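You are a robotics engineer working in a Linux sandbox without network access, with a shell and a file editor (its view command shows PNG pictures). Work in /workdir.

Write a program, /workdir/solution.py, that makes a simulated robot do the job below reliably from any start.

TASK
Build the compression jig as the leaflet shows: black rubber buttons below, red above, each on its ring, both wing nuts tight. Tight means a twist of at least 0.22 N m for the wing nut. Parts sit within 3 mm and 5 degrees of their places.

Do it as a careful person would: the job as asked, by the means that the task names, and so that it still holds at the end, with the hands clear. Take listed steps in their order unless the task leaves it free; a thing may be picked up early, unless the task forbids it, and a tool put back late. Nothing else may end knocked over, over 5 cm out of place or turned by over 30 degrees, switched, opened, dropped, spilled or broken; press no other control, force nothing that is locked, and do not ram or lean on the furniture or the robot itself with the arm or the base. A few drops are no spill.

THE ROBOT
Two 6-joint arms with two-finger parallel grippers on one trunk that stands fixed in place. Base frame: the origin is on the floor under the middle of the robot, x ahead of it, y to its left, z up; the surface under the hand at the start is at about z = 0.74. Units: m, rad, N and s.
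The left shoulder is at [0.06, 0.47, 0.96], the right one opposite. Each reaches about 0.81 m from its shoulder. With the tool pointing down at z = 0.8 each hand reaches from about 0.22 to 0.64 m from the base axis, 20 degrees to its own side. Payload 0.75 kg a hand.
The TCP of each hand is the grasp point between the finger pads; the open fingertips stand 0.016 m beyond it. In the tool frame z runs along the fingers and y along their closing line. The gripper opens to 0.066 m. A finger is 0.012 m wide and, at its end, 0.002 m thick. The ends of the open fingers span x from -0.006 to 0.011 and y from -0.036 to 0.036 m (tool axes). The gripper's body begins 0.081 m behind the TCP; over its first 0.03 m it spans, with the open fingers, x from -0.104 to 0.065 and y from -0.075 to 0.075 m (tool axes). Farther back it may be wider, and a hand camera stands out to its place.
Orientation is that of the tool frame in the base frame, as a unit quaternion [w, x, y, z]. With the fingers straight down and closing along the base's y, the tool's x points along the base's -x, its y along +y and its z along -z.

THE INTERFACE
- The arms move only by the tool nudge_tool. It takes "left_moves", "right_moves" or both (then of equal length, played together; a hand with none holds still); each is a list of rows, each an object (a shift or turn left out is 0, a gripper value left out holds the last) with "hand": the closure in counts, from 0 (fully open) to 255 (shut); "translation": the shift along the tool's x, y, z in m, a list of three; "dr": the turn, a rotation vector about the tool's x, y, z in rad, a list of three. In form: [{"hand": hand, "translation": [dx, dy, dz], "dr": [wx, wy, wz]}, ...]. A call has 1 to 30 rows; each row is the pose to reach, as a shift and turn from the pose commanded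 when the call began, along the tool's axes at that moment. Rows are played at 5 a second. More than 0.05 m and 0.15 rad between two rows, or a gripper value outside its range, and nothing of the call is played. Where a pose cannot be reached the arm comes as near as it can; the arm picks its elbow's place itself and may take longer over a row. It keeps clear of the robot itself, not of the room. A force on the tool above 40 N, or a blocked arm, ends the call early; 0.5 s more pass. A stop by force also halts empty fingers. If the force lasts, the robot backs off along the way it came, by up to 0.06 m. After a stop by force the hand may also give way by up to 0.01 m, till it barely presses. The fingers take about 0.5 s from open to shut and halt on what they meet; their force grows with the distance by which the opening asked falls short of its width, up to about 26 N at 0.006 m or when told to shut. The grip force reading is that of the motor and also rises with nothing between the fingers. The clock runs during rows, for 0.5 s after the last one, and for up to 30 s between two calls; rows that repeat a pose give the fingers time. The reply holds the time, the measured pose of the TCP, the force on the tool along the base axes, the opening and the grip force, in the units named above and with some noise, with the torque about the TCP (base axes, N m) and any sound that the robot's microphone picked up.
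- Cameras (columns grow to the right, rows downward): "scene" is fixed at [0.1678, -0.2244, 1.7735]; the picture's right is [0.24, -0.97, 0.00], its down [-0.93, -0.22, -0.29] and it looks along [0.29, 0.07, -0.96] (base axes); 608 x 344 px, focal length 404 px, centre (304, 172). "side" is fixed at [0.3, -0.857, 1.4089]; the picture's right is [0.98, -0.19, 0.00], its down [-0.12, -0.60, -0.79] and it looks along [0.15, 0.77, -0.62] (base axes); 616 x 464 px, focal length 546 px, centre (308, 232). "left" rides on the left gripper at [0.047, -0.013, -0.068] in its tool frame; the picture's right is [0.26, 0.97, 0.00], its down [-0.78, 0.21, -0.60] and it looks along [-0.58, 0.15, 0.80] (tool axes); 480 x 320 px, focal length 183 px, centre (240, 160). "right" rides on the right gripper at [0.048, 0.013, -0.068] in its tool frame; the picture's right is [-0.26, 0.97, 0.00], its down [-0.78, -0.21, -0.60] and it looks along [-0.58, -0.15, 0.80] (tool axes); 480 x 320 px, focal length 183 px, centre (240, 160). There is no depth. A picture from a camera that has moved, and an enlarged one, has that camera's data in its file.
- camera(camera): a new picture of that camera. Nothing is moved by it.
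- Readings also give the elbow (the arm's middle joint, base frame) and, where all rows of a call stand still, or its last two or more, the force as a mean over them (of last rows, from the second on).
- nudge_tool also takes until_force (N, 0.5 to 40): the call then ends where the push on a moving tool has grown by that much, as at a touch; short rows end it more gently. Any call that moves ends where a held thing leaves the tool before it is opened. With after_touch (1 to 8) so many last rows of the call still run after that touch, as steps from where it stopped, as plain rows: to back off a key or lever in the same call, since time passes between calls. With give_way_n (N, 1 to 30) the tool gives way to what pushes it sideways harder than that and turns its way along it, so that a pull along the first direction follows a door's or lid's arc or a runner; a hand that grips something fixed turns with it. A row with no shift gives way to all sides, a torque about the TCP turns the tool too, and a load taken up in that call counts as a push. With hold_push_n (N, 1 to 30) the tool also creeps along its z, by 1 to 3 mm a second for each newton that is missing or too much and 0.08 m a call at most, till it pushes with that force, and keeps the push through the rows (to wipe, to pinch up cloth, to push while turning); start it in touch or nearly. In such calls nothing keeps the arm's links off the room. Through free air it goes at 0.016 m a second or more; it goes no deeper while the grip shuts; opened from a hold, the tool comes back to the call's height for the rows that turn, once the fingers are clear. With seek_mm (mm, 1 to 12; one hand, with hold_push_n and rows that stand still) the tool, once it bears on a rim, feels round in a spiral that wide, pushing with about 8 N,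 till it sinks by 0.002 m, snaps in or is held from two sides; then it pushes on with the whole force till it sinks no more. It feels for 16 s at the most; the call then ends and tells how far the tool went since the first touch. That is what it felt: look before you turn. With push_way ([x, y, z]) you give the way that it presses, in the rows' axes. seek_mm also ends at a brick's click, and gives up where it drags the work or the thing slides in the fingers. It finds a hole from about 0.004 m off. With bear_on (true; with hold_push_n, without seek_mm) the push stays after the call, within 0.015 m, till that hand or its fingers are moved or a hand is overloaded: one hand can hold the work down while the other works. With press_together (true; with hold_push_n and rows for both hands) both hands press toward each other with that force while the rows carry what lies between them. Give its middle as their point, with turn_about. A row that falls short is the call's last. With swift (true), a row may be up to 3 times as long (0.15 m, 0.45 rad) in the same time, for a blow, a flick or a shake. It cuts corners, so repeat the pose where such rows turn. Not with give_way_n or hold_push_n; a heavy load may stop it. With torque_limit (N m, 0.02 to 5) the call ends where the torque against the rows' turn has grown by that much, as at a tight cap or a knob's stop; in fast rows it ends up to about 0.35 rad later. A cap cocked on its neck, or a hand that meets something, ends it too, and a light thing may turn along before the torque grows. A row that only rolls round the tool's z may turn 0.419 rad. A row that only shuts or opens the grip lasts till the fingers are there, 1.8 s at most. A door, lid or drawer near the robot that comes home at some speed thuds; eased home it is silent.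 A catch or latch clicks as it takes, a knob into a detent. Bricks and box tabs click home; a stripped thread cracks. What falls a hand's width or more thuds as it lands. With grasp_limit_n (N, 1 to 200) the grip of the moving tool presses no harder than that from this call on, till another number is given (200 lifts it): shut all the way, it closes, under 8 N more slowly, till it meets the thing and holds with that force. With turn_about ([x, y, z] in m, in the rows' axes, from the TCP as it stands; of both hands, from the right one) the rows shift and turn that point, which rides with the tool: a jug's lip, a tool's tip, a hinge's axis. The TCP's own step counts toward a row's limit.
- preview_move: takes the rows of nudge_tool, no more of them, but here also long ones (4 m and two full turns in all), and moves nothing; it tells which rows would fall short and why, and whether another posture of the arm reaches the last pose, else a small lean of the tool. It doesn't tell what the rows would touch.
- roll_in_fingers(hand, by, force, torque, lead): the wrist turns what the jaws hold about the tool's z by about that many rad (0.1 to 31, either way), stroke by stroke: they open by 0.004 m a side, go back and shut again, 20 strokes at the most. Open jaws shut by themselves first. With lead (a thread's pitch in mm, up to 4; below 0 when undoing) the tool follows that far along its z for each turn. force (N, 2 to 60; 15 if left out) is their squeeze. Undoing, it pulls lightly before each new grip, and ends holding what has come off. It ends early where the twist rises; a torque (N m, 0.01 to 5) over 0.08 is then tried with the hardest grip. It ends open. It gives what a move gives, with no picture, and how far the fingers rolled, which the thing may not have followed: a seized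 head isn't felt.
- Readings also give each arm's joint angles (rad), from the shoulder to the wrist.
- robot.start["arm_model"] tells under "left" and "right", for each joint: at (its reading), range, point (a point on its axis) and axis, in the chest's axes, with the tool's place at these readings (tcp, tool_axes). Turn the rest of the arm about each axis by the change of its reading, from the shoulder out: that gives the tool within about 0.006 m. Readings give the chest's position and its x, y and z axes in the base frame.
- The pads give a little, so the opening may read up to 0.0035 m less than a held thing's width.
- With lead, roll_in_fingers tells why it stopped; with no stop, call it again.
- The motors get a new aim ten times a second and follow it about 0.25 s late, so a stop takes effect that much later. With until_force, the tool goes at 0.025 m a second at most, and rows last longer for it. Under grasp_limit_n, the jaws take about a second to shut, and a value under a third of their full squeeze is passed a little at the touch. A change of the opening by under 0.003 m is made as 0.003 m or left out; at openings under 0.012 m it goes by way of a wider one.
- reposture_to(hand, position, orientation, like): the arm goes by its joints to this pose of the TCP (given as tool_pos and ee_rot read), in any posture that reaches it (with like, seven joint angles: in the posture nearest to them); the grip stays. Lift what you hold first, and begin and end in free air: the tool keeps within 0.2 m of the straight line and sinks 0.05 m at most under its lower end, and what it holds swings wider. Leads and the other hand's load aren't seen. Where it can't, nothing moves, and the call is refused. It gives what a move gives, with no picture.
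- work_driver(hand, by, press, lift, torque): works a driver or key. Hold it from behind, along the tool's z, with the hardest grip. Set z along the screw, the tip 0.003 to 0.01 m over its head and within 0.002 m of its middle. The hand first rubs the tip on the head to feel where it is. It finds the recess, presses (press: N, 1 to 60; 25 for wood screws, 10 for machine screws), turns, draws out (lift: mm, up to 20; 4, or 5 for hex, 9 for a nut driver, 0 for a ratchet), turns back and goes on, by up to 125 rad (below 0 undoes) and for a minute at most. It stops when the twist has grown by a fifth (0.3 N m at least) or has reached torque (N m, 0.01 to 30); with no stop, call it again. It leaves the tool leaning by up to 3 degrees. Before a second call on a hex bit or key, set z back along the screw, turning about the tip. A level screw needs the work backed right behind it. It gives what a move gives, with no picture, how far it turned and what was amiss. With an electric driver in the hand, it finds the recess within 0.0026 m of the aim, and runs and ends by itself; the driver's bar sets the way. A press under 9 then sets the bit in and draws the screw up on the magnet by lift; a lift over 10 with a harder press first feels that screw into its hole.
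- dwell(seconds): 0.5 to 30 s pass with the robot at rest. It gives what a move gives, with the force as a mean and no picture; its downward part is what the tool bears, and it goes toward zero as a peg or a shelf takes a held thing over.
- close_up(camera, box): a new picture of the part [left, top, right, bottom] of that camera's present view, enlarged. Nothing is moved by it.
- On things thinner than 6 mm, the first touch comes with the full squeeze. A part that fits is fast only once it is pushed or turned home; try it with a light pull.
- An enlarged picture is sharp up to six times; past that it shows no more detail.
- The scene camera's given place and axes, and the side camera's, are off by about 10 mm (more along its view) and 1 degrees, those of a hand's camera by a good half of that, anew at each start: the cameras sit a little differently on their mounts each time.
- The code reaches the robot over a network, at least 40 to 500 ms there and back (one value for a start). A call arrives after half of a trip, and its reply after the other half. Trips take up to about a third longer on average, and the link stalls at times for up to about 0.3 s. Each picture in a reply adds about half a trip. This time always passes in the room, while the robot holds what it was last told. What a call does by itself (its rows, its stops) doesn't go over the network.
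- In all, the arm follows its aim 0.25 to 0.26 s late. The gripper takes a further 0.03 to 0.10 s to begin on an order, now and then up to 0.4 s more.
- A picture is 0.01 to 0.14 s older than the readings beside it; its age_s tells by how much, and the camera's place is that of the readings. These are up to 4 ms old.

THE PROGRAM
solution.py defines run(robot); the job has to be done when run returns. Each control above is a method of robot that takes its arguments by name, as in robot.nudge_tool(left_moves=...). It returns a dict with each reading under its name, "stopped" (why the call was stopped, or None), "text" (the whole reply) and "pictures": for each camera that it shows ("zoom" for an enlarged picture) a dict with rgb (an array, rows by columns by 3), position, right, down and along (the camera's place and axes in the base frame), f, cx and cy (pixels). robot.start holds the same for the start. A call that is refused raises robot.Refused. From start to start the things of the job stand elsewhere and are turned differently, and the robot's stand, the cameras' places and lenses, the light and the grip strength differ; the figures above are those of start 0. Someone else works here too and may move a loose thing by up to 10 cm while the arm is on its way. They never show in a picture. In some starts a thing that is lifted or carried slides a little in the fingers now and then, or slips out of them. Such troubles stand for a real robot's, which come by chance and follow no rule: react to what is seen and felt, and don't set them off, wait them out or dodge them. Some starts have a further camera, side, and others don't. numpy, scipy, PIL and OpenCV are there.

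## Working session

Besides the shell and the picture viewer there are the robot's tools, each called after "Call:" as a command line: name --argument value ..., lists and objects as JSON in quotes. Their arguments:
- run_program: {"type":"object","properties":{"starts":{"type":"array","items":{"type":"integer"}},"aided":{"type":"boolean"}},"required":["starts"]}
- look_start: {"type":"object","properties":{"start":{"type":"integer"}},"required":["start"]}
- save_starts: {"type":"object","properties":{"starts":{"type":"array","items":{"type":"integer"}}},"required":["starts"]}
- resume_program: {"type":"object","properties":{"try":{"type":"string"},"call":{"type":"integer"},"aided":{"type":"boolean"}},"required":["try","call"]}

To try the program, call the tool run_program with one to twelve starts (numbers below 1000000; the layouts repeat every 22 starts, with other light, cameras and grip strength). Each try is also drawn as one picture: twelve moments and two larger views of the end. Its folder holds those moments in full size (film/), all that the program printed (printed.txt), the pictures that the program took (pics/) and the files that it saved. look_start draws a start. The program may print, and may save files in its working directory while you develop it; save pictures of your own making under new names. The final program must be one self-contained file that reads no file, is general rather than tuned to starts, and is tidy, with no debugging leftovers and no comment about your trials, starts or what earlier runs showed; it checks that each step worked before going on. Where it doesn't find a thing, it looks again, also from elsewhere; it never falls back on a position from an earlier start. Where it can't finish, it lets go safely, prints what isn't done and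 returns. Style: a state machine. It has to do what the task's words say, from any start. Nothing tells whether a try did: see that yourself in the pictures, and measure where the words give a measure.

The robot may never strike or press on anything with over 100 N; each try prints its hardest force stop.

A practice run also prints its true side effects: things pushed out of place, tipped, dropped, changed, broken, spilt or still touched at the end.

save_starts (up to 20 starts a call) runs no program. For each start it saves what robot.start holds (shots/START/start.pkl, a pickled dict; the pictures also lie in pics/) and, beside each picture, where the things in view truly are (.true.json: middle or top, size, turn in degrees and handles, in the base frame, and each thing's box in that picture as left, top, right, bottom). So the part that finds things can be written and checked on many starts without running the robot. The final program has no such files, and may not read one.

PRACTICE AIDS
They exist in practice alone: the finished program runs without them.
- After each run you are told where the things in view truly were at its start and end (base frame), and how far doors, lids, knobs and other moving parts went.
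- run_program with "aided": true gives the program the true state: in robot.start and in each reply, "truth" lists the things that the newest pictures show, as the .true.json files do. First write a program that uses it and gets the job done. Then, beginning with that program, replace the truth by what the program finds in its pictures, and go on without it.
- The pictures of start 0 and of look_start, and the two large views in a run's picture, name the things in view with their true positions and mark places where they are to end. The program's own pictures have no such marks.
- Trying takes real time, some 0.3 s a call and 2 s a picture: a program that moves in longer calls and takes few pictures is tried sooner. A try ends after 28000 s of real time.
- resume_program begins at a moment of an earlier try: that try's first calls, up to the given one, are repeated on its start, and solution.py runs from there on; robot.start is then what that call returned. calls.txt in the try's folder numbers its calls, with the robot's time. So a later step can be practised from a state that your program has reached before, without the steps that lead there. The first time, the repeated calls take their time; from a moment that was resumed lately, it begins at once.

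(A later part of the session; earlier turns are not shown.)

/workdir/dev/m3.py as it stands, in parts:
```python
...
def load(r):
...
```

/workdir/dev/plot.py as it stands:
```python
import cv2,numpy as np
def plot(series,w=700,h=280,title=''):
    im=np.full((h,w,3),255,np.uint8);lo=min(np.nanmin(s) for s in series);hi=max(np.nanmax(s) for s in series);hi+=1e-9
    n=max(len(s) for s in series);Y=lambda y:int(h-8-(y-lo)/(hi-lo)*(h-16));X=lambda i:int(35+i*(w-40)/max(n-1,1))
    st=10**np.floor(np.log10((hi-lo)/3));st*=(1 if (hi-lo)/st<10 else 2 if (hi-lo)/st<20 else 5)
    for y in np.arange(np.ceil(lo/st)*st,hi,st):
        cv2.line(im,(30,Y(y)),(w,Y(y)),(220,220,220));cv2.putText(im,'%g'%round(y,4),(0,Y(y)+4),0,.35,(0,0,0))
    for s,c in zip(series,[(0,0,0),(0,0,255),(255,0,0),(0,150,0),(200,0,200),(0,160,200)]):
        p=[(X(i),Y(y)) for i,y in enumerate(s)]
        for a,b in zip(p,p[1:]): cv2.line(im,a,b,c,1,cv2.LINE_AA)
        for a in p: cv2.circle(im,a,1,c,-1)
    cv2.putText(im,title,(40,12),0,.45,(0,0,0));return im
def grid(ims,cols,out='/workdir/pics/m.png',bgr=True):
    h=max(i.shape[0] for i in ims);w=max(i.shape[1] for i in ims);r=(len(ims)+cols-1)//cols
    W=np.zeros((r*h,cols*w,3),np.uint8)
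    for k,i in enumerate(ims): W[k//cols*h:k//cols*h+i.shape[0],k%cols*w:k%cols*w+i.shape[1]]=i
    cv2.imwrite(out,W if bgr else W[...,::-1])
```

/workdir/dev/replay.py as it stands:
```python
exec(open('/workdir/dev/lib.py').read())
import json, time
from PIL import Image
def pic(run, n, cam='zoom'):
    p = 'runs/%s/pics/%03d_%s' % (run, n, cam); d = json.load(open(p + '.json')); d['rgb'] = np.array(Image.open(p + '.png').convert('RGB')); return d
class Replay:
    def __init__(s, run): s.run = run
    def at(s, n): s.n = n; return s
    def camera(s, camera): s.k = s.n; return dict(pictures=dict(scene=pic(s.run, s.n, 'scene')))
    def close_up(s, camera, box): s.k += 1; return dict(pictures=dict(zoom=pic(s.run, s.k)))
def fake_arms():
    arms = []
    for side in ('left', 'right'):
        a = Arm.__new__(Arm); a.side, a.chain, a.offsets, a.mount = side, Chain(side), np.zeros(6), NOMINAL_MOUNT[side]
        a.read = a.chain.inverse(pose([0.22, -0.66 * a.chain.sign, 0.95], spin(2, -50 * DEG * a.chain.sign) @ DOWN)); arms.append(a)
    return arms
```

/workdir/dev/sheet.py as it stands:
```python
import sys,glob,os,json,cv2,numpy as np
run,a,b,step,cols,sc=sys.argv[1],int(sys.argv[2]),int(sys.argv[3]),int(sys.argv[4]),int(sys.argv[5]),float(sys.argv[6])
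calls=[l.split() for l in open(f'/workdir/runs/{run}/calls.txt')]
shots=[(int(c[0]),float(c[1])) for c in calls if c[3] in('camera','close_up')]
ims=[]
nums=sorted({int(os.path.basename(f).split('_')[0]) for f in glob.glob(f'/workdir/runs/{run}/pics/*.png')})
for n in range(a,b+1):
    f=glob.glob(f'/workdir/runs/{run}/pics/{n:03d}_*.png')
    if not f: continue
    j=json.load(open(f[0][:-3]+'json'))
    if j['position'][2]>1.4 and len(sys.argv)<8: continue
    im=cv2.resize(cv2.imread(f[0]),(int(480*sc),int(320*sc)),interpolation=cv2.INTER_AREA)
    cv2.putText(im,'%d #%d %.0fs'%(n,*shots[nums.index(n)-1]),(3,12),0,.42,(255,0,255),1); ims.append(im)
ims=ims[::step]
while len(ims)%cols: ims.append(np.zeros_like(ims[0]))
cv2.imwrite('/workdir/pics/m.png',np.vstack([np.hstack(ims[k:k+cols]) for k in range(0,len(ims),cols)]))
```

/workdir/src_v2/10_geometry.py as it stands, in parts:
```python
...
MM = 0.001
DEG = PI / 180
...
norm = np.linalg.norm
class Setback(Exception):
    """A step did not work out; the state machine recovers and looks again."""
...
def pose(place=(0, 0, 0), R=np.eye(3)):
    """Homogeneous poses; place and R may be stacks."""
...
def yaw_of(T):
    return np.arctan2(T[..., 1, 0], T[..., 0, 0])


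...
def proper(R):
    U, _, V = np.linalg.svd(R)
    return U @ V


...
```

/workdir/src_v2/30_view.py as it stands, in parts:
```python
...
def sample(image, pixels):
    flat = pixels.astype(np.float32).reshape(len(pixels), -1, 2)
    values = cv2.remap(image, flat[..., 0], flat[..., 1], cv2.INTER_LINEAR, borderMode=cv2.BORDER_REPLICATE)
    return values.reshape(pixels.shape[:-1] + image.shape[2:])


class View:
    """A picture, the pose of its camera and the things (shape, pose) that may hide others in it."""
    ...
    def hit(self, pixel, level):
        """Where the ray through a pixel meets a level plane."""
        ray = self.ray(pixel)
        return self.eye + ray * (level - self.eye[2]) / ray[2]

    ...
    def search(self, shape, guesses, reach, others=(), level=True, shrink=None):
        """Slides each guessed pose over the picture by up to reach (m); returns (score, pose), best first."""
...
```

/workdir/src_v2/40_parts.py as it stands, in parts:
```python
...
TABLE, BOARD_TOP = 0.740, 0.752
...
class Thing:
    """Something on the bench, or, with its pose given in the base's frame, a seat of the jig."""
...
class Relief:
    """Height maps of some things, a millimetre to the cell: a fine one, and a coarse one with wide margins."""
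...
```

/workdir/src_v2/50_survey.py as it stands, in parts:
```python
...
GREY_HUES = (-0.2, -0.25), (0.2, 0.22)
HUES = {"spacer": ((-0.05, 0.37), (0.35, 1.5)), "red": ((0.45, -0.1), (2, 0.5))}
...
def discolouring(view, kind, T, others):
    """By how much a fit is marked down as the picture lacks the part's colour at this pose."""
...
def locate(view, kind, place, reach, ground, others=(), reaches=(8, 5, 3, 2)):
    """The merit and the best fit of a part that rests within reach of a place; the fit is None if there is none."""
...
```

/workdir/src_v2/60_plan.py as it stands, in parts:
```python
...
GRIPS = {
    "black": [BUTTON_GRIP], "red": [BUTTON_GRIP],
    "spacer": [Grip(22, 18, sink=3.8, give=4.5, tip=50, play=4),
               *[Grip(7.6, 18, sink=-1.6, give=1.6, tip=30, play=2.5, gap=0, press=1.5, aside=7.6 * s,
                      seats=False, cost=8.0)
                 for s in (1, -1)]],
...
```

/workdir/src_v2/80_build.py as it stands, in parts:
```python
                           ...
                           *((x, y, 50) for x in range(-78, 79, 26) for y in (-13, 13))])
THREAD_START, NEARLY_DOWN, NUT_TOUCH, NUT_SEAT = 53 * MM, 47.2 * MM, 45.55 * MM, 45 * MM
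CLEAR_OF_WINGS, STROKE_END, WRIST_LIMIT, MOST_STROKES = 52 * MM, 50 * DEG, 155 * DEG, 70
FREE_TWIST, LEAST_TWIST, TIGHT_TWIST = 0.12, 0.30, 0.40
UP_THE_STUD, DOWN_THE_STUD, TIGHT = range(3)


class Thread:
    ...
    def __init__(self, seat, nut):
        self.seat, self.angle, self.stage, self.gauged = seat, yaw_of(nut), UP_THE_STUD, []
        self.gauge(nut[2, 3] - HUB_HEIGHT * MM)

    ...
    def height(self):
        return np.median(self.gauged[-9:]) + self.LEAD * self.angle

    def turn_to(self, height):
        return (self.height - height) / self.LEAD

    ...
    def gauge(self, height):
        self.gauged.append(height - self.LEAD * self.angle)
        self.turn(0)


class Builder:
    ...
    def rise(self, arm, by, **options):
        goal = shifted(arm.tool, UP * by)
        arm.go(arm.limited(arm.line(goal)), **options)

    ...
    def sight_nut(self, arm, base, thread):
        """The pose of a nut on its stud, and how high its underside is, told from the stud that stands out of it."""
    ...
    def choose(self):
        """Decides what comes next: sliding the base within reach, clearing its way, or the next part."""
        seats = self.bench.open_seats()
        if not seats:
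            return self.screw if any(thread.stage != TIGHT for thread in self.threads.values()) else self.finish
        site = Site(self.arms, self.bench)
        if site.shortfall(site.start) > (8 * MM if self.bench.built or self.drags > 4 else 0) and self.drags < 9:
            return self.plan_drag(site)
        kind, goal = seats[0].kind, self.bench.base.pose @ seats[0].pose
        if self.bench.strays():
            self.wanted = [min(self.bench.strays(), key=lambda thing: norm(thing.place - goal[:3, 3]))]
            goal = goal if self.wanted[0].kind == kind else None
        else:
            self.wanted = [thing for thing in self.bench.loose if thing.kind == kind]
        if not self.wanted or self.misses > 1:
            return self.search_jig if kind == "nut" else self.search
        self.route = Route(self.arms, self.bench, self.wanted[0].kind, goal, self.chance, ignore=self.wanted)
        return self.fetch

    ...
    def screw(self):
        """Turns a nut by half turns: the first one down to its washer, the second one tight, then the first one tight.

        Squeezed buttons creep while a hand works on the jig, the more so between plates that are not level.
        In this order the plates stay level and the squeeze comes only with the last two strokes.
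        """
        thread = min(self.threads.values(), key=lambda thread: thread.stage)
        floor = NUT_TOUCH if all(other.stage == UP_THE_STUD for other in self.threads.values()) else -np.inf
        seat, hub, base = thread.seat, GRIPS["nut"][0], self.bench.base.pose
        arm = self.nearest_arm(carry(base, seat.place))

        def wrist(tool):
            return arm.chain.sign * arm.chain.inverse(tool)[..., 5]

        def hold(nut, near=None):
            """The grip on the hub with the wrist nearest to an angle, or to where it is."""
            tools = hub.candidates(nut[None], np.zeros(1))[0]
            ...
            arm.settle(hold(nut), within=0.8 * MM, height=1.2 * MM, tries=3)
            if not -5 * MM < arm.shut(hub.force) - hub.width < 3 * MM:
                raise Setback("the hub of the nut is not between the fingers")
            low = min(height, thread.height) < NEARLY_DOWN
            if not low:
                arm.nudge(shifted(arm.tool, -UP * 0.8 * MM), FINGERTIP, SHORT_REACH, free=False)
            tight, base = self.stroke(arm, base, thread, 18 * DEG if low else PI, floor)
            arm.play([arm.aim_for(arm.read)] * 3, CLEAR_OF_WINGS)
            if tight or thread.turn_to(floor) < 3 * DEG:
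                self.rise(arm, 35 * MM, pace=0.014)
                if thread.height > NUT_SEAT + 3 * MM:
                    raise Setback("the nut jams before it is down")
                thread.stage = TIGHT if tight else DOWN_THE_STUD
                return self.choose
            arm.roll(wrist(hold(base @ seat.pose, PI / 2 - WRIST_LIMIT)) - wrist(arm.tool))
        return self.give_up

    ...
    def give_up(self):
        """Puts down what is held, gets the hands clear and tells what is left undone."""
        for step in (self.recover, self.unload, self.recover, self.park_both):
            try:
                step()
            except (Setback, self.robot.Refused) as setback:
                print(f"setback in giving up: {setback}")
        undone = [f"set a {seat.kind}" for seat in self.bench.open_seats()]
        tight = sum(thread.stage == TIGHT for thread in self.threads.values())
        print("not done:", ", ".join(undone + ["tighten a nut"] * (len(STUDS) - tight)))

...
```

```bash
cd /workdir && cat > dev/when.py <<'E'
import pickle,sys,numpy as np
V=pickle.load(open('runs/%s/views.pkl'%sys.argv[1],'rb'))
for v in V:
    tr=v[6]; B=[x for x in tr if x['name'].startswith('compression')]
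    if not B or v[0]<int(sys.argv[2]): continue
    a=np.radians(B[0]['yaw']); R=np.array([[np.cos(a),np.sin(a)],[-np.sin(a),np.cos(a)]])
    out=[]
    for x in tr:
        p=R@(np.array(x['centre'][:2])-B[0]['centre'][:2])*1e3
        if 'button' in x['name']: out.append('%s%+d[%.1f,%.1f]'%(x['name'][0],round(p[0]/36),p[0]-36*round(p[0]/36),p[1]))
        elif x['name'][:4] in('pres','wing'): out.append('%s z%.0f t%s'%(x['name'][:2],x['centre'][2]*1e3-764,x.get('tilt')))
    print(v[0],v[1],B[0]['centre'][:2],B[0]['yaw'],' '.join(out))
E
python dev/when.py 051_start324 1060 | cut -c1-220; ls runs/051_start324/*.png
```

```text
1060 cal_base [0.371, -0.05] -69.0 b+1[0.0,-1.0] b-1[0.2,-1.2] b+0[1.3,0.6] pr z16 t0 r+1[0.4,-0.0] r+0[0.4,0.9] r-1[-0.4,0.0] pr z37 t1 wi z63 t0
1062 cal_base [0.371, -0.05] -69.0 b+1[0.0,-1.0] b-1[0.2,-1.2] b+0[1.3,0.6] pr z16 t0 r+1[0.4,-0.0] r+0[0.4,0.9] r-1[-0.4,0.0] pr z37 t1 wi z63 t0
1069 stack_plate [0.371, -0.05] -69.0 b+1[0.0,-1.0] b-1[0.2,-1.2] b+0[1.3,0.6] pr z16 t0 r+1[0.4,-0.0] r+0[0.4,0.9] r-1[-0.4,0.0] pr z37 t1 wi z63 t0
1070 nut_nut [0.371, -0.05] -69.0 b+1[0.0,-1.0] b-1[0.2,-1.2] b+0[1.3,0.6] pr z16 t0 r+1[0.4,-0.0] r+0[0.4,0.9] r-1[-0.4,0.0] pr z37 t1 wi z63 t0
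1072 nut_nut [0.371, -0.05] -69.0 b+1[0.0,-1.0] b-1[0.2,-1.2] b+0[1.3,0.6] pr z16 t0 r+1[0.4,-0.0] r+0[0.4,0.9] r-1[-0.4,0.0] pr z37 t1 wi z63 t0
1080 nut_nut [0.371, -0.05] -69.0 b+1[0.0,-1.0] b-1[0.2,-1.2] b+0[1.3,0.6] pr z16 t0 r+1[0.4,-0.0] r+0[0.4,0.9] r-1[-0.0,1.0] pr z37 t1 wi z62 t0
1091 nut_nut [0.371, -0.049] -69.0 b+1[0.0,-1.0] b-1[0.2,-1.2] b+0[0.9,-0.4] pr z16 t0 r+1[0.4,-0.0] r+0[0.0,0.0] r-1[-0.4,0.0] pr z37 t1 wi z62 t0
1102 nut_nut [0.371, -0.049] -69.0 b+1[-0.9,-0.6] b-1[0.2,-1.2] b+0[0.9,-0.4] pr z16 t0 r+1[0.4,-0.0] r+0[0.0,0.0] r-1[-0.4,0.0] pr z37 t1 wi z61 t0
1112 nut_nut [0.371, -0.049] -69.0 b+1[-0.9,-0.6] b-1[0.2,-1.2] b+0[0.9,-0.4] pr z16 t0 r+1[0.4,-0.0] r+0[0.0,0.0] r-1[-0.4,0.0] pr z37 t1 wi z60 t0
1122 nut_nut [0.371, -0.049] -69.0 b+1[-0.9,-0.6] b-1[-0.2,-2.2] b+0[0.9,-0.4] pr z16 t0 r+1[0.4,-0.0] r+0[0.0,0.0] r-1[-0.4,0.0] pr z37 t1 wi z60 t0
1133 nut_nut [0.371, -0.048] -69.0 b+1[-0.9,-0.6] b-1[0.7,-2.5] b+0[0.9,-0.4] pr z16 t0 r+1[0.0,-1.0] r+0[0.0,0.0] r-1[-0.4,0.0] pr z37 t1 wi z59 t0
1144 nut_nut [0.37, -0.046] -69.0 b+1[-0.9,-0.6] b-1[0.7,-2.5] b+0[0.9,-0.4] pr z16 t0 r+1[0.0,-1.0] r+0[0.0,0.0] r-1[-0.4,0.0] pr z37 t1 wi z58 t0
1154 nut_nut [0.37, -0.046] -69.0 b+1[-0.9,-0.6] b-1[0.4,-3.5] b+0[0.9,-0.4] pr z16 t0 r+1[0.0,-1.0] r+0[0.0,0.0] r-1[-0.4,0.0] pr z37 t1 wi z58 t0
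1164 nut_nut [0.369, -0.046] -69.0 b+1[-0.5,0.3] b-1[0.7,-2.5] b+0[0.9,-0.4] pr z16 t0 r+1[-0.5,0.3] r+0[0.4,0.9] r-1[-0.0,1.0] pr z37 t1 wi z57 t0
1174 nut_nut [0.369, -0.046] -69.0 b+1[-0.5,0.3] b-1[0.7,-2.5] b+0[0.9,-0.4] pr z16 t0 r+1[-0.5,0.3] r+0[-0.6,1.3] r-1[-0.0,1.0] pr z37 t1 wi z57 t0
1194 nut_nut [0.369, -0.046] -69.0 b+1[-0.9,-0.6] b-1[0.7,-2.5] b+0[0.9,-0.4] pr z16 t0 r+1[-0.5,0.3] r+0[-0.6,1.3] r-1[-1.3,0.4] pr z37 t1 wi z56 t0
1214 nut_nut [0.37, -0.045] -68.0 b+1[-1.8,-0.9] b-1[0.3,-2.8] b+0[1.1,-2.6] pr z16 t0 r+1[-0.5,-0.3] r+0[-2.8,1.1] r-1[-8.2,2.8] pr z37 t0 wi z55 t0
1225 stack_plate [0.37, -0.045] -68.0 b+1[-1.8,-0.9] b-1[0.3,-2.8] b+0[1.1,-2.6] pr z16 t0 r+1[-0.5,-0.3] r+0[-2.8,1.1] r-1[-8.2,2.8] pr z37 t0 wi z55 t0
1227 stack_plate [0.365, -0.045] -74.0 b+1[-2.1,-1.4] b-1[0.7,-3.4] b+0[0.4,-2.2] pr z16 t0 r+1[-0.8,-0.7] r+0[-2.9,0.8] r-1[-8.1,2.2] pr z37 t0 wi z55 t0
1229 stack_plate [0.361, -0.046] -79.0 b+1[-1.5,-0.6] b-1[0.7,-3.3] b+0[0.6,-2.2] pr z16 t0 r+1[-0.3,0.2] r+0[-1.8,1.4] r-1[-8.3,2.5] pr z37 t0 wi z55 t0
1238 stack_plate [0.361, -0.046] -79.0 b+1[-1.5,-0.6] b-1[0.7,-3.3] b+0[0.6,-2.2] pr z16 t0 r+1[-0.3,0.2] r+0[-1.8,1.4] r-1[-8.3,2.5] pr z37 t0 wi z55 t0
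1239 nut_nut [0.361, -0.046] -79.0 b+1[-1.5,-0.6] b-1[0.7,-3.3] b+0[0.6,-2.2] pr z16 t0 r+1[-0.3,0.2] r+0[-1.8,1.4] r-1[-8.3,2.5] pr z37 t0 wi z55 t0
1241 nut_nut [0.361, -0.046] -79.0 b+1[-1.5,-0.6] b-1[0.7,-3.3] b+0[0.6,-2.2] pr z16 t0 r+1[-0.3,0.2] r+0[-1.8,1.4] r-1[-8.3,2.5] pr z37 t0 wi z55 t0
1247 stack_plate [0.361, -0.046] -79.0 b+1[-1.5,-0.6] b-1[0.7,-3.3] b+0[0.6,-2.2] pr z16 t0 r+1[-0.3,0.2] r+0[-1.8,1.4] r-1[-8.3,2.5] pr z37 t0 wi z55 t0
1249 stack_plate [0.361, -0.046] -79.0 b+1[-1.5,-0.6] b-1[0.7,-3.3] b+0[0.6,-2.2] pr z16 t0 r+1[-0.3,0.2] r+0[-1.8,1.4] r-1[-8.3,2.5] pr z37 t0 wi z55 t0
1251 stack_plate [0.363, -0.046] -81.0 b+1[-1.6,-0.4] b-1[0.0,-3.4] b+0[0.7,-2.1] pr z16 t0 r+1[-1.6,-0.4] r+0[-2.8,1.5] r-1[-8.1,2.9] pr z37 t0 wi z55 t0
runs/051_start324/film.png
runs/051_start324/peek_cal_1064.png
runs/051_start324/peek_first_1021.png
runs/051_start324/peek_pass0_1234.png
runs/051_start324/peek_pass1_1255.png
```

```bash
cd /workdir && cat > dev/turns.py <<'E'
import re,sys,glob,pickle,numpy as np
for run in sorted(sum([glob.glob('runs/%s_*'%r) for r in sys.argv[1:]],[])):
    try: L=open(run+'/trace.txt').read().split('\n')
    except: continue
    try: V={v[0]:v for v in pickle.load(open(run+'/views.pkl','rb')) if v[1]=='nut_nut'}
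    except: V={}
    N={}; cur=None; order=[]
    for l in L:
        m=re.search(r'#(\d+)\s+nut nut trust\S+ foot (\S+) inbase\[\s*(\S+).*\] yaw(\S+) h(\S+)',l)
        if m:
            key=int(np.sign(float(m[3]))); n=N.setdefault(key,dict(ev=[],roll=0,passes=[])); cur=n
            if key not in order: order.append(key)
            yaw=float(m[4]); 
            if not n['ev']: n['y0']=yaw; tot=0
            else:
                t=n['ev'][-1][0]+n['roll']; d=(n['y0']-t-yaw+45)%180-45   # seen lag
                lag=((yaw-(n['y0']-t))+45)%180-45; tot=t-lag
            z=None
            v=V.get(int(m[1]))
            if v:
                c=[x for x in v[6] if x['name'].startswith('wing') and np.linalg.norm(np.array(x['centre'][:2])-v[5][0][:2,3])<.03]
                if c: z=c[0]['centre'][2]*1e3-764
            n['ev'].append((tot,float(m[2]),float(m[5]),z)); n['roll']=0
        m=re.search(r'roll (\S+) Tz',l)
        if m and cur: cur['roll']+=float(m[1])
        if ('CHOOSE' in l or 'PEEK' in l) and cur: cur['passes'].append(cur['ev'][-1][0]+cur['roll']); cur=None
    s=run[5:]
    for key in order:
        n=N[key]; E=n['ev']; k=1.25/360
        g=np.array([e[1]+k*e[0] for e in E]); zz=[e[3]+k*e[0] for e in E if e[3] is not None and e[1]>46]
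        s+=' | %+d y0 %4.0f start: est %.2f (early %.2f late %.2f) z %s turns %s'%(key,n['y0'],np.median(g[-9:]),np.median(g[:4]),np.median(g[-4:]),'%.2f..%.2f'%(max(zz)-.5,min(zz)+.5) if zz else '-',[int(p) for p in n['passes']])
    if N: print(s)
E
python dev/turns.py 046 047 048 049 051
```

```text
048_start220 | -1 y0   63 start: est 53.59 (early 53.45 late 53.58) z 62.50..62.52 turns [2321, 2349] | +1 y0    1 start: est 52.64 (early 52.31 late 52.89) z - turns [2129]
048_start223 | -1 y0   80 start: est 53.61 (early 52.98 late 53.38) z 62.50..62.57 turns [2313, 2429] | +1 y0  118 start: est 53.10 (early 52.82 late 53.14) z - turns [2261]
048_start226 | -1 y0  -77 start: est 53.37 (early 52.67 late 53.27) z - turns [2245, 2299] | +1 y0 -105 start: est 52.85 (early 53.01 late 53.45) z 62.50..62.54 turns [2312]
048_start227 | -1 y0 -135 start: est 53.68 (early 53.35 late 53.62) z 62.60..62.73 turns [2347, 2391] | +1 y0   30 start: est 52.68 (early 52.46 late 52.64) z - turns [2170]
048_start229 | -1 y0   63 start: est 52.20 (early 51.87 late 52.84) z - turns [1804, 1893] | +1 y0   62 start: est 53.80 (early 53.35 late 53.88) z 62.52..62.60 turns [2554]
048_start232 | -1 y0  120 start: est 53.82 (early 53.19 late 53.83) z - turns [2376, 2435] | +1 y0 -145 start: est 53.25 (early 52.24 late 53.39) z 62.07..62.19 turns [2240]
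048_start233 | -1 y0  150 start: est 52.81 (early 52.43 late 53.18) z - turns [2089, 2175] | +1 y0 -164 start: est 53.37 (early 53.18 late 53.45) z 62.50..62.54 turns [2436]
048_start234 | -1 y0  -89 start: est 52.79 (early 52.48 late 52.67) z 61.65..61.78 turns [2075, 2149] | +1 y0  -53 start: est 53.65 (early 53.24 late 53.76) z - turns [2352]
048_start235 | -1 y0  158 start: est 53.00 (early 52.48 late 52.94) z 61.58..61.71 turns [2147, 2186] | +1 y0   45 start: est 53.59 (early 53.17 late 53.69) z - turns [2328]
048_start237 | -1 y0  121 start: est 52.65 (early 52.76 late 52.60) z 61.67..61.80 turns [2053, 2092] | +1 y0 -160 start: est 53.91 (early 53.13 late 53.97) z - turns [2509]
048_start241 | -1 y0 -116 start: est 53.66 (early 53.46 late 53.70) z 62.50..62.59 turns [2340, 2375] | +1 y0  -60 start: est 52.87 (early 52.46 late 53.02) z - turns [2118]
049_start236 | -1 y0  -61 start: est 52.97 (early 52.73 late 53.20) z 61.61..61.74 turns [2132, 2163] | +1 y0 -127 start: est 52.91 (early 53.05 late 53.22) z - turns [2409]
051_start324 | -1 y0  -90 start: est 52.67 (early 52.83 late 52.56) z 62.50..62.62 turns [2215] | +1 y0  118 start: est 45.45 (early 45.45 late 45.45) z - turns [60]
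```

```bash
cd /workdir && cat >> dev/turns.py <<'E'
    if '-v' in sys.argv:
        for key in order:
            E=N[key]['ev']
            if any(e[3] for e in E): print('   ',key,' '.join('%d:%s/%.1f'%(e[0],'%.0f'%e[3] if e[3] else '-',e[1]+1.25/360*e[0]) for e in E))
E
python dev/turns.py 048 049 051 -v | grep -v start; ls -d runs/0[34]* | sed 's/_.*//' | uniq -c | tr '\n' ' '
```

```text
    -1 0:63/53.4 0:63/53.5 42:62/53.6 220:62/53.2 402:61/53.7 581:60/53.7 761:60/53.6 942:59/53.6 1121:59/53.6 1302:58/53.1 1482:57/53.6 1662:57/53.9 1853:56/52.8 2023:55/53.9 2202:55/53.6 2307:54/53.4 2307:54/53.5
    -1 0:63/53.5 0:63/53.0 131:62/53.0 310:61/52.9 490:61/53.3 672:60/52.9 829:60/52.7 1011:59/52.9 1212:58/53.6 1390:58/53.7 1571:57/53.9 1749:56/53.9 1922:56/53.1 2116:55/53.8 2287:55/53.2 2309:55/53.2 2309:55/53.5
    1 0:63/53.5 0:63/53.0 120:62/53.0 299:61/52.8 459:61/52.5 638:60/52.6 819:60/52.5 1022:59/52.8 1178:58/52.7 1361:58/52.7 1560:57/53.6 1718:57/53.3 1899:56/53.5 2078:55/53.4
    -1 0:63/53.0 1:63/53.3 174:62/53.4 355:61/53.6 533:61/53.8 713:60/53.6 893:60/53.8 1091:59/53.6 1272:58/53.7 1435:58/53.7 1632:57/53.8 1804:56/53.5 1975:56/53.9 2150:55/54.3 2325:55/53.2 2325:55/53.4
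    1 0:63/53.3 0:63/53.1 28:62/53.4 185:62/53.5 366:61/53.6 564:61/53.8 726:60/53.4 906:59/53.7 1085:59/53.7 1266:58/53.8 1445:58/53.6 1625:57/54.0 1806:56/53.9 1986:56/53.9 2166:55/53.6 2344:54/53.9
    1 0:62/51.7 0:62/52.2 22:62/52.3 200:61/52.6 380:61/53.2 561:60/53.2 739:60/53.2 940:59/53.2 1102:58/53.2 1280:58/53.3 1461:57/53.4 1641:56/53.4 1820:56/53.4 2000:55/53.2
    1 0:63/53.2 0:63/53.0 190:62/53.2 374:61/53.3 551:61/53.3 713:60/53.3 911:59/53.5 1096:59/53.3 1274:58/53.8 1451:57/53.0 1634:57/53.4 1792:56/53.5 1994:56/53.6 2172:55/53.2
    -1 0:62/52.5 0:62/52.7 44:62/52.2 221:61/52.5 383:60/52.6 563:60/52.7 749:59/52.6 945:58/52.9 1124:58/52.8 1294:57/52.8 1484:57/52.4 1643:56/52.7 1828:55/52.8 2004:55/53.0 2071:54/52.4 2071:54/52.5
    -1 0:62/51.9 0:62/52.3 96:61/52.7 276:61/52.7 455:60/53.1 636:59/52.9 816:59/53.0 994:58/53.1 1175:58/52.6 1355:57/53.0 1535:56/53.1 1714:56/52.9 1895:55/52.9 2075:54/53.0 2126:54/52.4 2126:54/53.4
    -1 0:62/53.0 0:62/53.2 86:61/52.4 266:61/52.5 447:60/52.4 626:60/52.5 806:59/52.3 987:58/52.7 1166:58/52.5 1347:57/53.1 1526:56/52.7 1707:56/53.1 1886:55/52.6 2032:55/52.6 2032:55/52.3
    -1 0:63/53.5 0:63/53.1 170:62/53.6 349:61/53.4 528:61/53.4 709:60/53.8 889:59/53.7 1069:59/53.6 1249:58/53.6 1429:58/53.7 1608:57/53.8 1789:56/53.7 1969:56/53.7 2149:55/53.7 2315:54/53.8 2315:54/53.4
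    -1 0:62/51.8 0:62/53.0 33:62/52.6 213:61/52.8 393:60/52.9 573:60/52.8 753:59/52.7 932:58/52.5 1114:58/53.0 1292:57/52.7 1473:57/53.1 1653:56/52.9 1834:55/53.4 2014:55/53.2 2103:54/52.8 2103:54/53.2
    -1 0:63/53.3 0:63/52.9 106:62/52.8 285:62/52.5 467:61/52.5 647:60/52.7 825:60/52.7 1005:59/52.9 1186:58/52.8 1366:58/52.7 1546:57/52.7 1726:57/52.6 1906:56/52.2 2083:55/52.5
     12 runs/030       8 runs/031      12 runs/032       1 runs/033       1 runs/034       1 runs/035       1 runs/036       1 runs/037       1 runs/038       1 runs/039       1 runs/040       1 runs/041       1 runs/042       1 runs/043       1 runs/044       1 runs/045       1 runs/046       1 runs/047      12 runs/048       1 runs/049 
```

View /workdir/runs/051_start324/peek_pass0_1234.png

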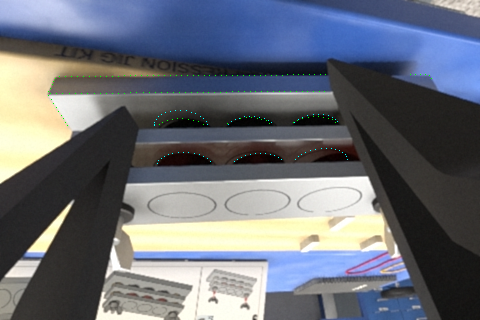

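```bash
cd /workdir && sed -n 1,88p src/50_survey.py; sed -n 1,16p src/10_geometry.py; grep -n "self.log\b\|self.rgb" src/30_view.py; cat dev/t_tint.py | head -40
```

```text
# ---------------------------------------------------------------- finding things

LYING, PROPPED = spin(0, PI / 2), spin(0, 124 * DEG)
FLAT_SPREAD = [6 * MM, 6 * MM, 2 * MM, DEG, DEG, 0.3]
LOOSE_SPREAD = [6 * MM, 6 * MM, 2.5 * MM, 0.25, 0.25, 0.3]
RIM_SPREAD = [4 * MM, 4 * MM, 0.1 * MM, 1e-3, 1e-3, 0.01]

# The least and the most of log(red / green) and log(green / blue) on the parts.
GREY_HUES = (-0.2, -0.25), (0.2, 0.22)
HUES = {"spacer": ((-0.05, 0.37), (0.35, 1.5)), "red": ((0.45, -0.1), (2, 0.5))}


def headings(step, full=360):
    return spin(2, np.arange(0, full, step) * DEG)


def resting_poses(kind, place, ground):
    """The ways in which a part may lie at this place: flat, on its side, leaning on a step, or cocked on a stud."""
    if kind in ("base", "plate"):
        return [laid(kind, R, place, ground.under(place)) for R in headings(3, 180)]
    if kind == "nut":
        lying = headings(15) @ LYING
        level = [*headings(15, 180), *lying, *headings(15) @ PROPPED,
                 *lying @ spin(2, 17 * DEG), *lying @ spin(2, -17 * DEG)]
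        leaning = lying
    elif kind == "washer":
        level = leaning = [np.eye(3)]
    else:
        level, leaning = [np.eye(3), *headings(15, 180) @ LYING], [np.eye(3)]
    ways = headings(15)[..., 0]
    near, around = ground.under(place + 4 * MM * ways), ground.under(place + 15 * MM * ways)
    heights = {near.min(), near.max()} | ({BOARD_TOP + PEG_HEIGHT} if kind == "washer" else set())
    poses = [laid(kind, R, place, height) for height in heights for R in level]
    if 5 * MM < np.ptp(around):
        if kind == "nut":
            poses += [laid(kind, R @ spin(2, roll * DEG), place, around.min())
                      for R in lying for roll in (-75, -48, 48, 75)]
            poses += [laid(kind, R @ spin(1, dip * DEG) @ spin(0, tilt * DEG), place, around.min() + 4 * MM)
                      for R in headings(20) for dip, tilt in ((30, 0), (150, 0), (150, 40), (150, -40))]
        downhill = unit((around < around.max() - 5 * MM) @ ways)
        for tilt in (20, 33, 46):
            for swing in (0,) if kind == "nut" else (-30, -15, 0, 15, 30):
                turn = rot_exp(np.cross(UP, spin(2, swing * DEG) @ downhill) * tilt * DEG)
                poses += [laid(kind, turn @ R, place, around.min()) for R in leaning]
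    if kind == "nut" and near.max() > BASE_TOP + (STUD_TOP - 2) * MM:
        poses += [pose([*place[:2], near.max()], rot_exp(way * tilt * DEG) @ R) @ pose(UP * HUB_HEIGHT * MM)
                  for way in ways[::2] for tilt in (22, 44) for R in headings(20, 180)]
    return poses


def discolouring(view, kind, T, others):
    """By how much a fit is marked down as the picture lacks the part's colour at this pose."""
    corners = SHAPES[kind].solids[0].corners
    points = carry(T, np.vstack([corners.mean(0) + share * (corners - corners.mean(0)) for share in (0.55, 0.8)]))
    pixels = view.pixels(points)
    pixels = pixels[view.inside(pixels) & ~view.hidden(points, others)]
    if not len(pixels):
        return 0.0
    hues = -np.diff(sample(view.log, pixels))
    low, high = HUES.get(kind, GREY_HUES)
    return 0.35 * max(1 - 2 * np.mean(((low < hues) & (hues < high)).all(1)), 0)


def locate(view, kind, place, reach, ground, others=(), reaches=(8, 5, 3, 2)):
    """The merit and the best fit of a part that rests within reach of a place; the fit is None if there is none."""
    fits, room = [(0, 0, None)], [3, 5, 5 if kind == "nut" else 3]
    for _, T in sorted(view.search(SHAPES[kind], resting_poses(kind, place, ground), reach, others),
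                       key=lambda entry: discolouring(view, kind, entry[1], others) - entry[0]):
        stance, corners = np.searchsorted([3 * DEG, 60 * DEG], lean_of(T)), Thing(kind, T).corners
        if room[stance] and np.quantile(ground.under(corners) - corners[:, 2], 0.85) < 6 * MM:
            room[stance] -= 1
            fit = Fit([(view, SHAPES[kind], others)], T, LOOSE_SPREAD if stance else FLAT_SPREAD, reaches=reaches)
            fits.append((fit.trust + 0.04 * (not stance) - discolouring(view, kind, fit.pose, others), len(fits), fit))
    return max(fits)[::2]


def ring_mean(mask, inner, outer):
    """The mean of a mask between two distances (cells) from each cell."""
    distance = np.hypot(*np.mgrid[-outer:outer + 1, -outer:outer + 1])
    kernel = ((distance >= inner) & (distance <= outer)).astype(np.float32)
    return cv2.filter2D(mask.astype(np.float32), -1, kernel / kernel.sum())


class Overview:
    """Several views joined into a map of the board's surroundings, with colours relative to its wood."""

"""Builds the compression jig with two arms; see Builder for the state machine."""
import cv2
import numpy as np
from scipy.optimize import least_squares
from scipy.spatial import ConvexHull
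from scipy.spatial.transform import Rotation

PI = np.pi
MM = 0.001
DEG = PI / 180
UP = np.array([0.0, 0.0, 1.0])
inv = np.linalg.inv
norm = np.linalg.norm


class Setback(Exception):
135:        self.rgb, self.camera, self.blockers = picture["rgb"], camera, list(blockers)
137:        self.size = np.array(self.rgb.shape[1::-1])
138:        self.log = cv2.GaussianBlur(np.log(self.rgb.astype(np.float32) + 25), (0, 0), 0.7)
188:        strip = sample(self.log, pixels[:, None] + normals[:, None] * offsets[:, None])
204:            small = cv2.GaussianBlur(self.log, (0, 0), 0.4 * shrink)[::shrink, ::shrink]
exec(open('/workdir/dev/lib.py').read())
from collections import defaultdict
D=defaultdict(list)
for run in runs('02[457]*'):
    for r in load_views(run,lambda n:n.startswith('loose')):
        t=true_of(r,r.kind,r.T[:3,3]); ok=t is not None and norm(r.T[:3,3]-t['centre'])<.009
        if r.kind in('plate',) or (t is None and r.kind=='nut'): continue
        c=SHAPES[r.kind].solids[0].corners; mid=c.mean(0)
        p=carry(r.T,np.vstack([mid+k*(c-mid) for k in (.55,.8)])); p=p[~r.view.hidden(p,r.others)]
        px=r.view.pixels(p); px=px[r.view.inside(px)]
        if len(px)<5: continue
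        s=sample(r.view.log,px); red,yel,li=s[:,0]-s[:,1],s[:,1]-s[:,2],s.mean(1)-np.median(r.view.log[::8,::8].mean(-1))
        D[r.kind,ok].append([*np.median([red,yel,li],axis=1)])
for k,v in sorted(D.items()):
    v=np.array(v); print(k,len(v),*[n+str(np.quantile(v[:,i],[0,.05,.5,.95,1])) for i,n in enumerate(['red','yel','li'])])
print(np.array(D['spacer',False])[:,1])
```

```bash
cd /workdir && python dev/sheet.py 050_start324 355 470 2 6 0.55
```

```text
(no output)
```

View /workdir/pics/m.png

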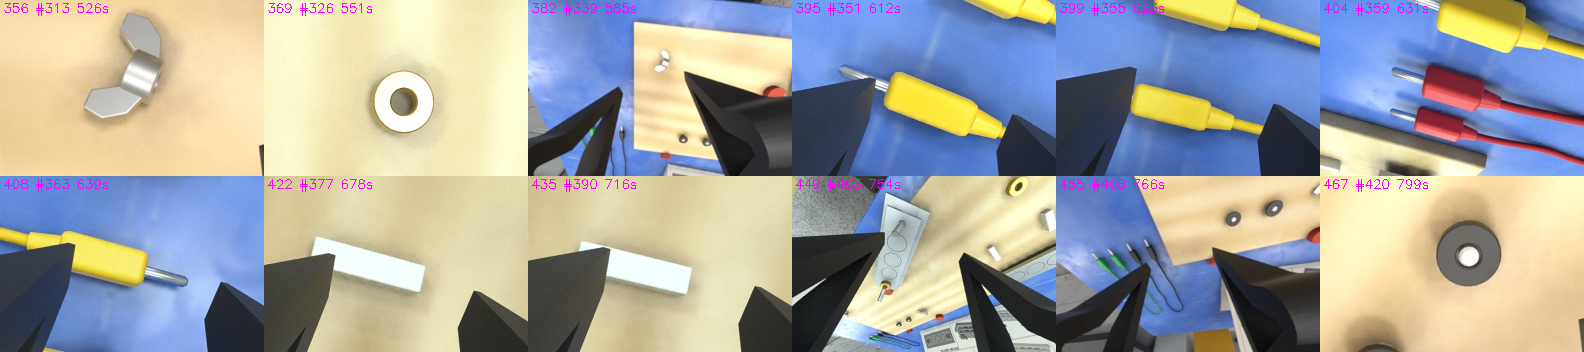

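```bash
cd /workdir && cat dev/lib.py | head -40; python - <<'E'
import cv2,numpy as np
for n in (367,369,422,435,467):
    try:
        im=cv2.imread('/workdir/runs/050_start324/pics/%03d_zoom.png'%n)[...,::-1]
    except Exception as e: print(n,e); continue
    m=(im.min(-1)>215)
    print(n,m.sum(),np.quantile(im[m],[.1,.5,.9],axis=0).tolist() if m.any() else '')
E
```

```text
import glob,sys,pickle
sys.path.insert(0,'/workdir/dev')
for _f in sorted(glob.glob('/workdir/src/*.py')): exec(compile(open(_f).read(),_f,'exec'))
from plot import plot,grid
np.set_printoptions(precision=2,suppress=True,linewidth=170)
def mkview(v): return View(dict(rgb=v[0],f=v[2],cx=v[3][0]+.5,cy=v[3][1]+.5),v[1])
def draw(v,items,s=1.5,others=(),text=None,crop=None):
    im=cv2.resize(v.rgb,None,fx=s,fy=s,interpolation=cv2.INTER_CUBIC).copy()
    for (shape,T),c in zip(items,[(255,0,0),(0,200,0),(0,0,255),(255,0,255)]*9):
        for u in v.outline(shape,T,others,gap=4)[1]: cv2.circle(im,tuple(int(x) for x in (u+.5)*s),1,c,-1)
    if text: cv2.putText(im,text,(4,14),0,.5,(255,0,255),1)
    return im
import json,os
from PIL import Image
class Rec: pass
def load_views(run, pick=lambda name: True):
    out=[]; pics=[(f,json.load(open(f))) for f in sorted(glob.glob(f'/workdir/runs/{run}/pics/*_zoom.json'),key=lambda f:int(os.path.basename(f).split('_')[0]))]; k=0
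    for call,name,cam,f,centre,Ts,truth,others,tool,width,base in pickle.load(open(f'/workdir/runs/{run}/views.pkl','rb')):
        j=k
        while j<len(pics) and not(abs(pics[j][1]['f']-f)<.06 and abs(pics[j][1]['cx']-.5-centre[0])<.06 and abs(pics[j][1]['cy']-.5-centre[1])<.06): j+=1
        if j==len(pics): continue
        k=j+1
        if not pick(name) or not Ts: continue
        r=Rec(); r.call,r.name,r.T,r.truth,r.tool,r.width,r.base,r.run=call,name,Ts[0],truth,tool,width,base,run; r.kind=name.split('_')[1]
        r.others=[(SHAPES[n],T) for n,T in others]
        r.view=View(dict(rgb=np.array(Image.open(pics[j][0][:-4]+'png').convert('RGB')),f=f,cx=centre[0]+.5,cy=centre[1]+.5),cam,[(finger_shapes(width)[1],tool)])
        out.append(r)
    return out
def runs(pat): return sorted(os.path.basename(d) for d in glob.glob('/workdir/runs/'+pat) if os.path.exists(d+'/views.pkl'))
def load_snap(run,call):
    import io
    fs=[f for f in sorted(glob.glob(f'/workdir/runs/{run}/snap*.pkl')) if int(f[-8:-4])<=call]
    class U(pickle.Unpickler):
        def persistent_load(s,p): return SHAPES[p[1]] if p[0]=='shape' else GRIPS[p[1]][p[2]] if p[0]=='grip' else globals()[p[1]]
    return U(open(fs[-1],'rb')).load()
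KIND=dict(brass='spacer',thick='washer',red='red',black='black',wing='nut',pressure='plate',compression='base')
def true_of(r,kind,p):
    c=[t for t in r.truth if KIND.get(t['name'].split()[0])==kind]
    return min(c,key=lambda t:norm(p-t['centre'])) if c else None
367 4679 [[253.0, 253.0, 219.0], [255.0, 255.0, 234.0], [255.0, 255.0, 246.0]]
369 7917 [[253.0, 253.0, 217.0], [255.0, 255.0, 251.0], [255.0, 255.0, 255.0]]
422 9278 [[240.0, 252.0, 247.0], [244.0, 255.0, 253.0], [246.0, 255.0, 255.0]]
435 7989 [[240.0, 252.0, 248.0], [243.0, 255.0, 254.0], [246.0, 255.0, 255.0]]
467 797 [[244.0, 239.60000000000002, 226.0], [255.0, 255.0, 253.0], [255.0, 255.0, 255.0]]
```

```bash
cd /workdir && python - <<'E'
import re
p='src/50_survey.py'; s=open(p).read()
s=s.replace('''HUES = {"spacer": ((-0.05, 0.37), (0.35, 1.5)), "red": ((0.45, -0.1), (2, 0.5))}
''','''HUES = {"spacer": ((-0.05, 0.37), (0.35, 1.5)), "red": ((0.45, -0.1), (2, 0.5))}
GLARE = np.log(248 + 25)
''')
s=s.replace('''    """By how much a fit is marked down as the picture lacks the part's colour at this pose."""
''','''    """By how much a fit is marked down as the picture lacks the part's colour at this pose; brass may glare white."""
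''')
s=s.replace('''    hues = -np.diff(sample(view.log, pixels))
    low, high = HUES.get(kind, GREY_HUES)
    return 0.35 * max(1 - 2 * np.mean(((low < hues) & (hues < high)).all(1)), 0)
''','''    colours, (low, high) = sample(view.log, pixels), HUES.get(kind, GREY_HUES)
    hues, glaring = -np.diff(colours), (colours[:, 0] > GLARE) & (kind == "spacer")
    likeness = np.maximum(((low < hues) & (hues < high)).all(1), 0.35 * glaring)
    return 0.35 * max(1 - 2 * likeness.mean(), 0)
''')
open(p,'w').write(s)

p='src/80_build.py'; s=open(p).read()
s=s.replace('''THREAD_START, NEARLY_DOWN, NUT_TOUCH, NUT_SEAT = 53 * MM, 47.2 * MM, 45.55 * MM, 45 * MM
''','''THREAD_START, NEARLY_DOWN, CLEAR_OF_WASHER, NUT_SEAT = 53 * MM, 47.2 * MM, 46.5 * MM, 45 * MM
HEAD_START = 0.35 * MM
''')
s=s.replace('''UP_THE_STUD, DOWN_THE_STUD, TIGHT = range(3)
''','')
s=s.replace('''        self.seat, self.angle, self.stage, self.gauged = seat, yaw_of(nut), UP_THE_STUD, []
''','''        self.seat, self.angle, self.tight, self.gauged = seat, yaw_of(nut), False, []
''')
s=s.replace('''        return np.median(self.gauged[-9:]) + self.LEAD * self.angle
''','''        recent = self.gauged[-16:]
        return np.clip(recent, *np.quantile(recent, [0.2, 0.8])).mean() + self.LEAD * self.angle
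''')
s=s.replace('''            return self.screw if any(thread.stage != TIGHT for thread in self.threads.values()) else self.finish
''','''            return self.finish if all(thread.tight for thread in self.threads.values()) else self.screw
''')
a=s.index('        """Turns a nut by half turns: the first one down'); b=s.index('        seat, hub, base = thread.seat, GRIPS["nut"][0]')
s=s[:a]+'''        """Turns the higher nut by half turns, till it is tight or a little ahead of the other one.

        Buttons creep out from between plates that close unevenly, so the nuts take turns over the last stretch.
        The nut is gauged at both ends of a stroke: seen from opposite sides, the errors cancel.
        """
        thread, other = sorted(self.threads.values(), key=lambda thread: (thread.tight, -thread.height))
        floor = -np.inf if other.tight else min(other.height - HEAD_START, CLEAR_OF_WASHER)
'''+s[b:]
s=s.replace('''            if tight or thread.turn_to(floor) < 3 * DEG:
                self.rise(arm, 35 * MM, pace=0.014)
                if thread.height > NUT_SEAT + 3 * MM:
                    raise Setback("the nut jams before it is down")
                thread.stage = TIGHT if tight else DOWN_THE_STUD
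                return self.choose
''','''            if not tight:
                thread.gauge(self.sight_nut(arm, base, thread)[1])
            if tight or thread.turn_to(floor) < 35 * DEG:
                self.rise(arm, 35 * MM, pace=0.014)
                if thread.height > NUT_SEAT + 3 * MM:
                    raise Setback("the nut jams before it is down")
                thread.tight = tight
                return self.choose
''')
s=s.replace('''        tight = sum(thread.stage == TIGHT for thread in self.threads.values())
''','''        tight = sum(thread.tight for thread in self.threads.values())
''')
open(p,'w').write(s)
E
grep -n "stage\|NUT_TOUCH\|TIGHT\b" src/*.py; diff src_v2/80_build.py src/80_build.py
cat > dev/t_glare.py <<'E'
exec(open('/workdir/dev/replay.py').read())
ground=Relief([Thing('board',pose([0.495,0.0,BOARD_TOP]))])
for n in (367,369,395,399,422,435,467):
    d=pic('050_start324',n); cam=pose(d['position'],proper(np.array([d['right'],d['down'],d['along']]).T)); v=View(d,cam)
    place=v.hit(v.size/2.,BOARD_TOP+5*MM); ground.fine[:]=BOARD_TOP
    m,f=locate(v,'spacer',place,16*MM,ground,[],(10,6,4,3,2))
    print(n,'merit %.2f'%m, f and 'trust %.2f mark-down %.2f'%(f.trust,discolouring(v,'spacer',f.pose,[])))
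E
python dev/t_glare.py
```

```text
11c11,12
< THREAD_START, NEARLY_DOWN, NUT_TOUCH, NUT_SEAT = 53 * MM, 47.2 * MM, 45.55 * MM, 45 * MM
---
> THREAD_START, NEARLY_DOWN, CLEAR_OF_WASHER, NUT_SEAT = 53 * MM, 47.2 * MM, 46.5 * MM, 45 * MM
> HEAD_START = 0.35 * MM
14d14
< UP_THE_STUD, DOWN_THE_STUD, TIGHT = range(3)
23c23
<         self.seat, self.angle, self.stage, self.gauged = seat, yaw_of(nut), UP_THE_STUD, []
---
>         self.seat, self.angle, self.tight, self.gauged = seat, yaw_of(nut), False, []
28c28,29
<         return np.median(self.gauged[-9:]) + self.LEAD * self.angle
---
>         recent = self.gauged[-16:]
>         return np.clip(recent, *np.quantile(recent, [0.2, 0.8])).mean() + self.LEAD * self.angle
282c283
<             return self.screw if any(thread.stage != TIGHT for thread in self.threads.values()) else self.finish
---
>             return self.finish if all(thread.tight for thread in self.threads.values()) else self.screw
465c466
<         """Turns a nut by half turns: the first one down to its washer, the second one tight, then the first one tight.
---
>         """Turns the higher nut by half turns, till it is tight or a little ahead of the other one.
467,468c468,469
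<         Squeezed buttons creep while a hand works on the jig, the more so between plates that are not level.
<         In this order the plates stay level and the squeeze comes only with the last two strokes.
---
>         Buttons creep out from between plates that close unevenly, so the nuts take turns over the last stretch.
>         The nut is gauged at both ends of a stroke: seen from opposite sides, the errors cancel.
470,471c471,472
<         thread = min(self.threads.values(), key=lambda thread: thread.stage)
<         floor = NUT_TOUCH if all(other.stage == UP_THE_STUD for other in self.threads.values()) else -np.inf
---
>         thread, other = sorted(self.threads.values(), key=lambda thread: (thread.tight, -thread.height))
>         floor = -np.inf if other.tight else min(other.height - HEAD_START, CLEAR_OF_WASHER)
499c500,502
<             if tight or thread.turn_to(floor) < 3 * DEG:
---
>             if not tight:
>                 thread.gauge(self.sight_nut(arm, base, thread)[1])
>             if tight or thread.turn_to(floor) < 35 * DEG:
503c506
<                 thread.stage = TIGHT if tight else DOWN_THE_STUD
---
>                 thread.tight = tight
591c594
<         tight = sum(thread.stage == TIGHT for thread in self.threads.values())
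---
>         tight = sum(thread.tight for thread in self.threads.values())
367 merit 0.83 trust 0.87 mark-down 0.08
369 merit 0.75 trust 0.83 mark-down 0.11
395 merit 0.85 trust 0.85 mark-down 0.00
399 merit 0.71 trust 0.71 mark-down 0.00
422 merit 0.16 trust 0.51 mark-down 0.35
435 merit 0.23 trust 0.58 mark-down 0.35
467 merit 0.25 trust 0.56 mark-down 0.35
```

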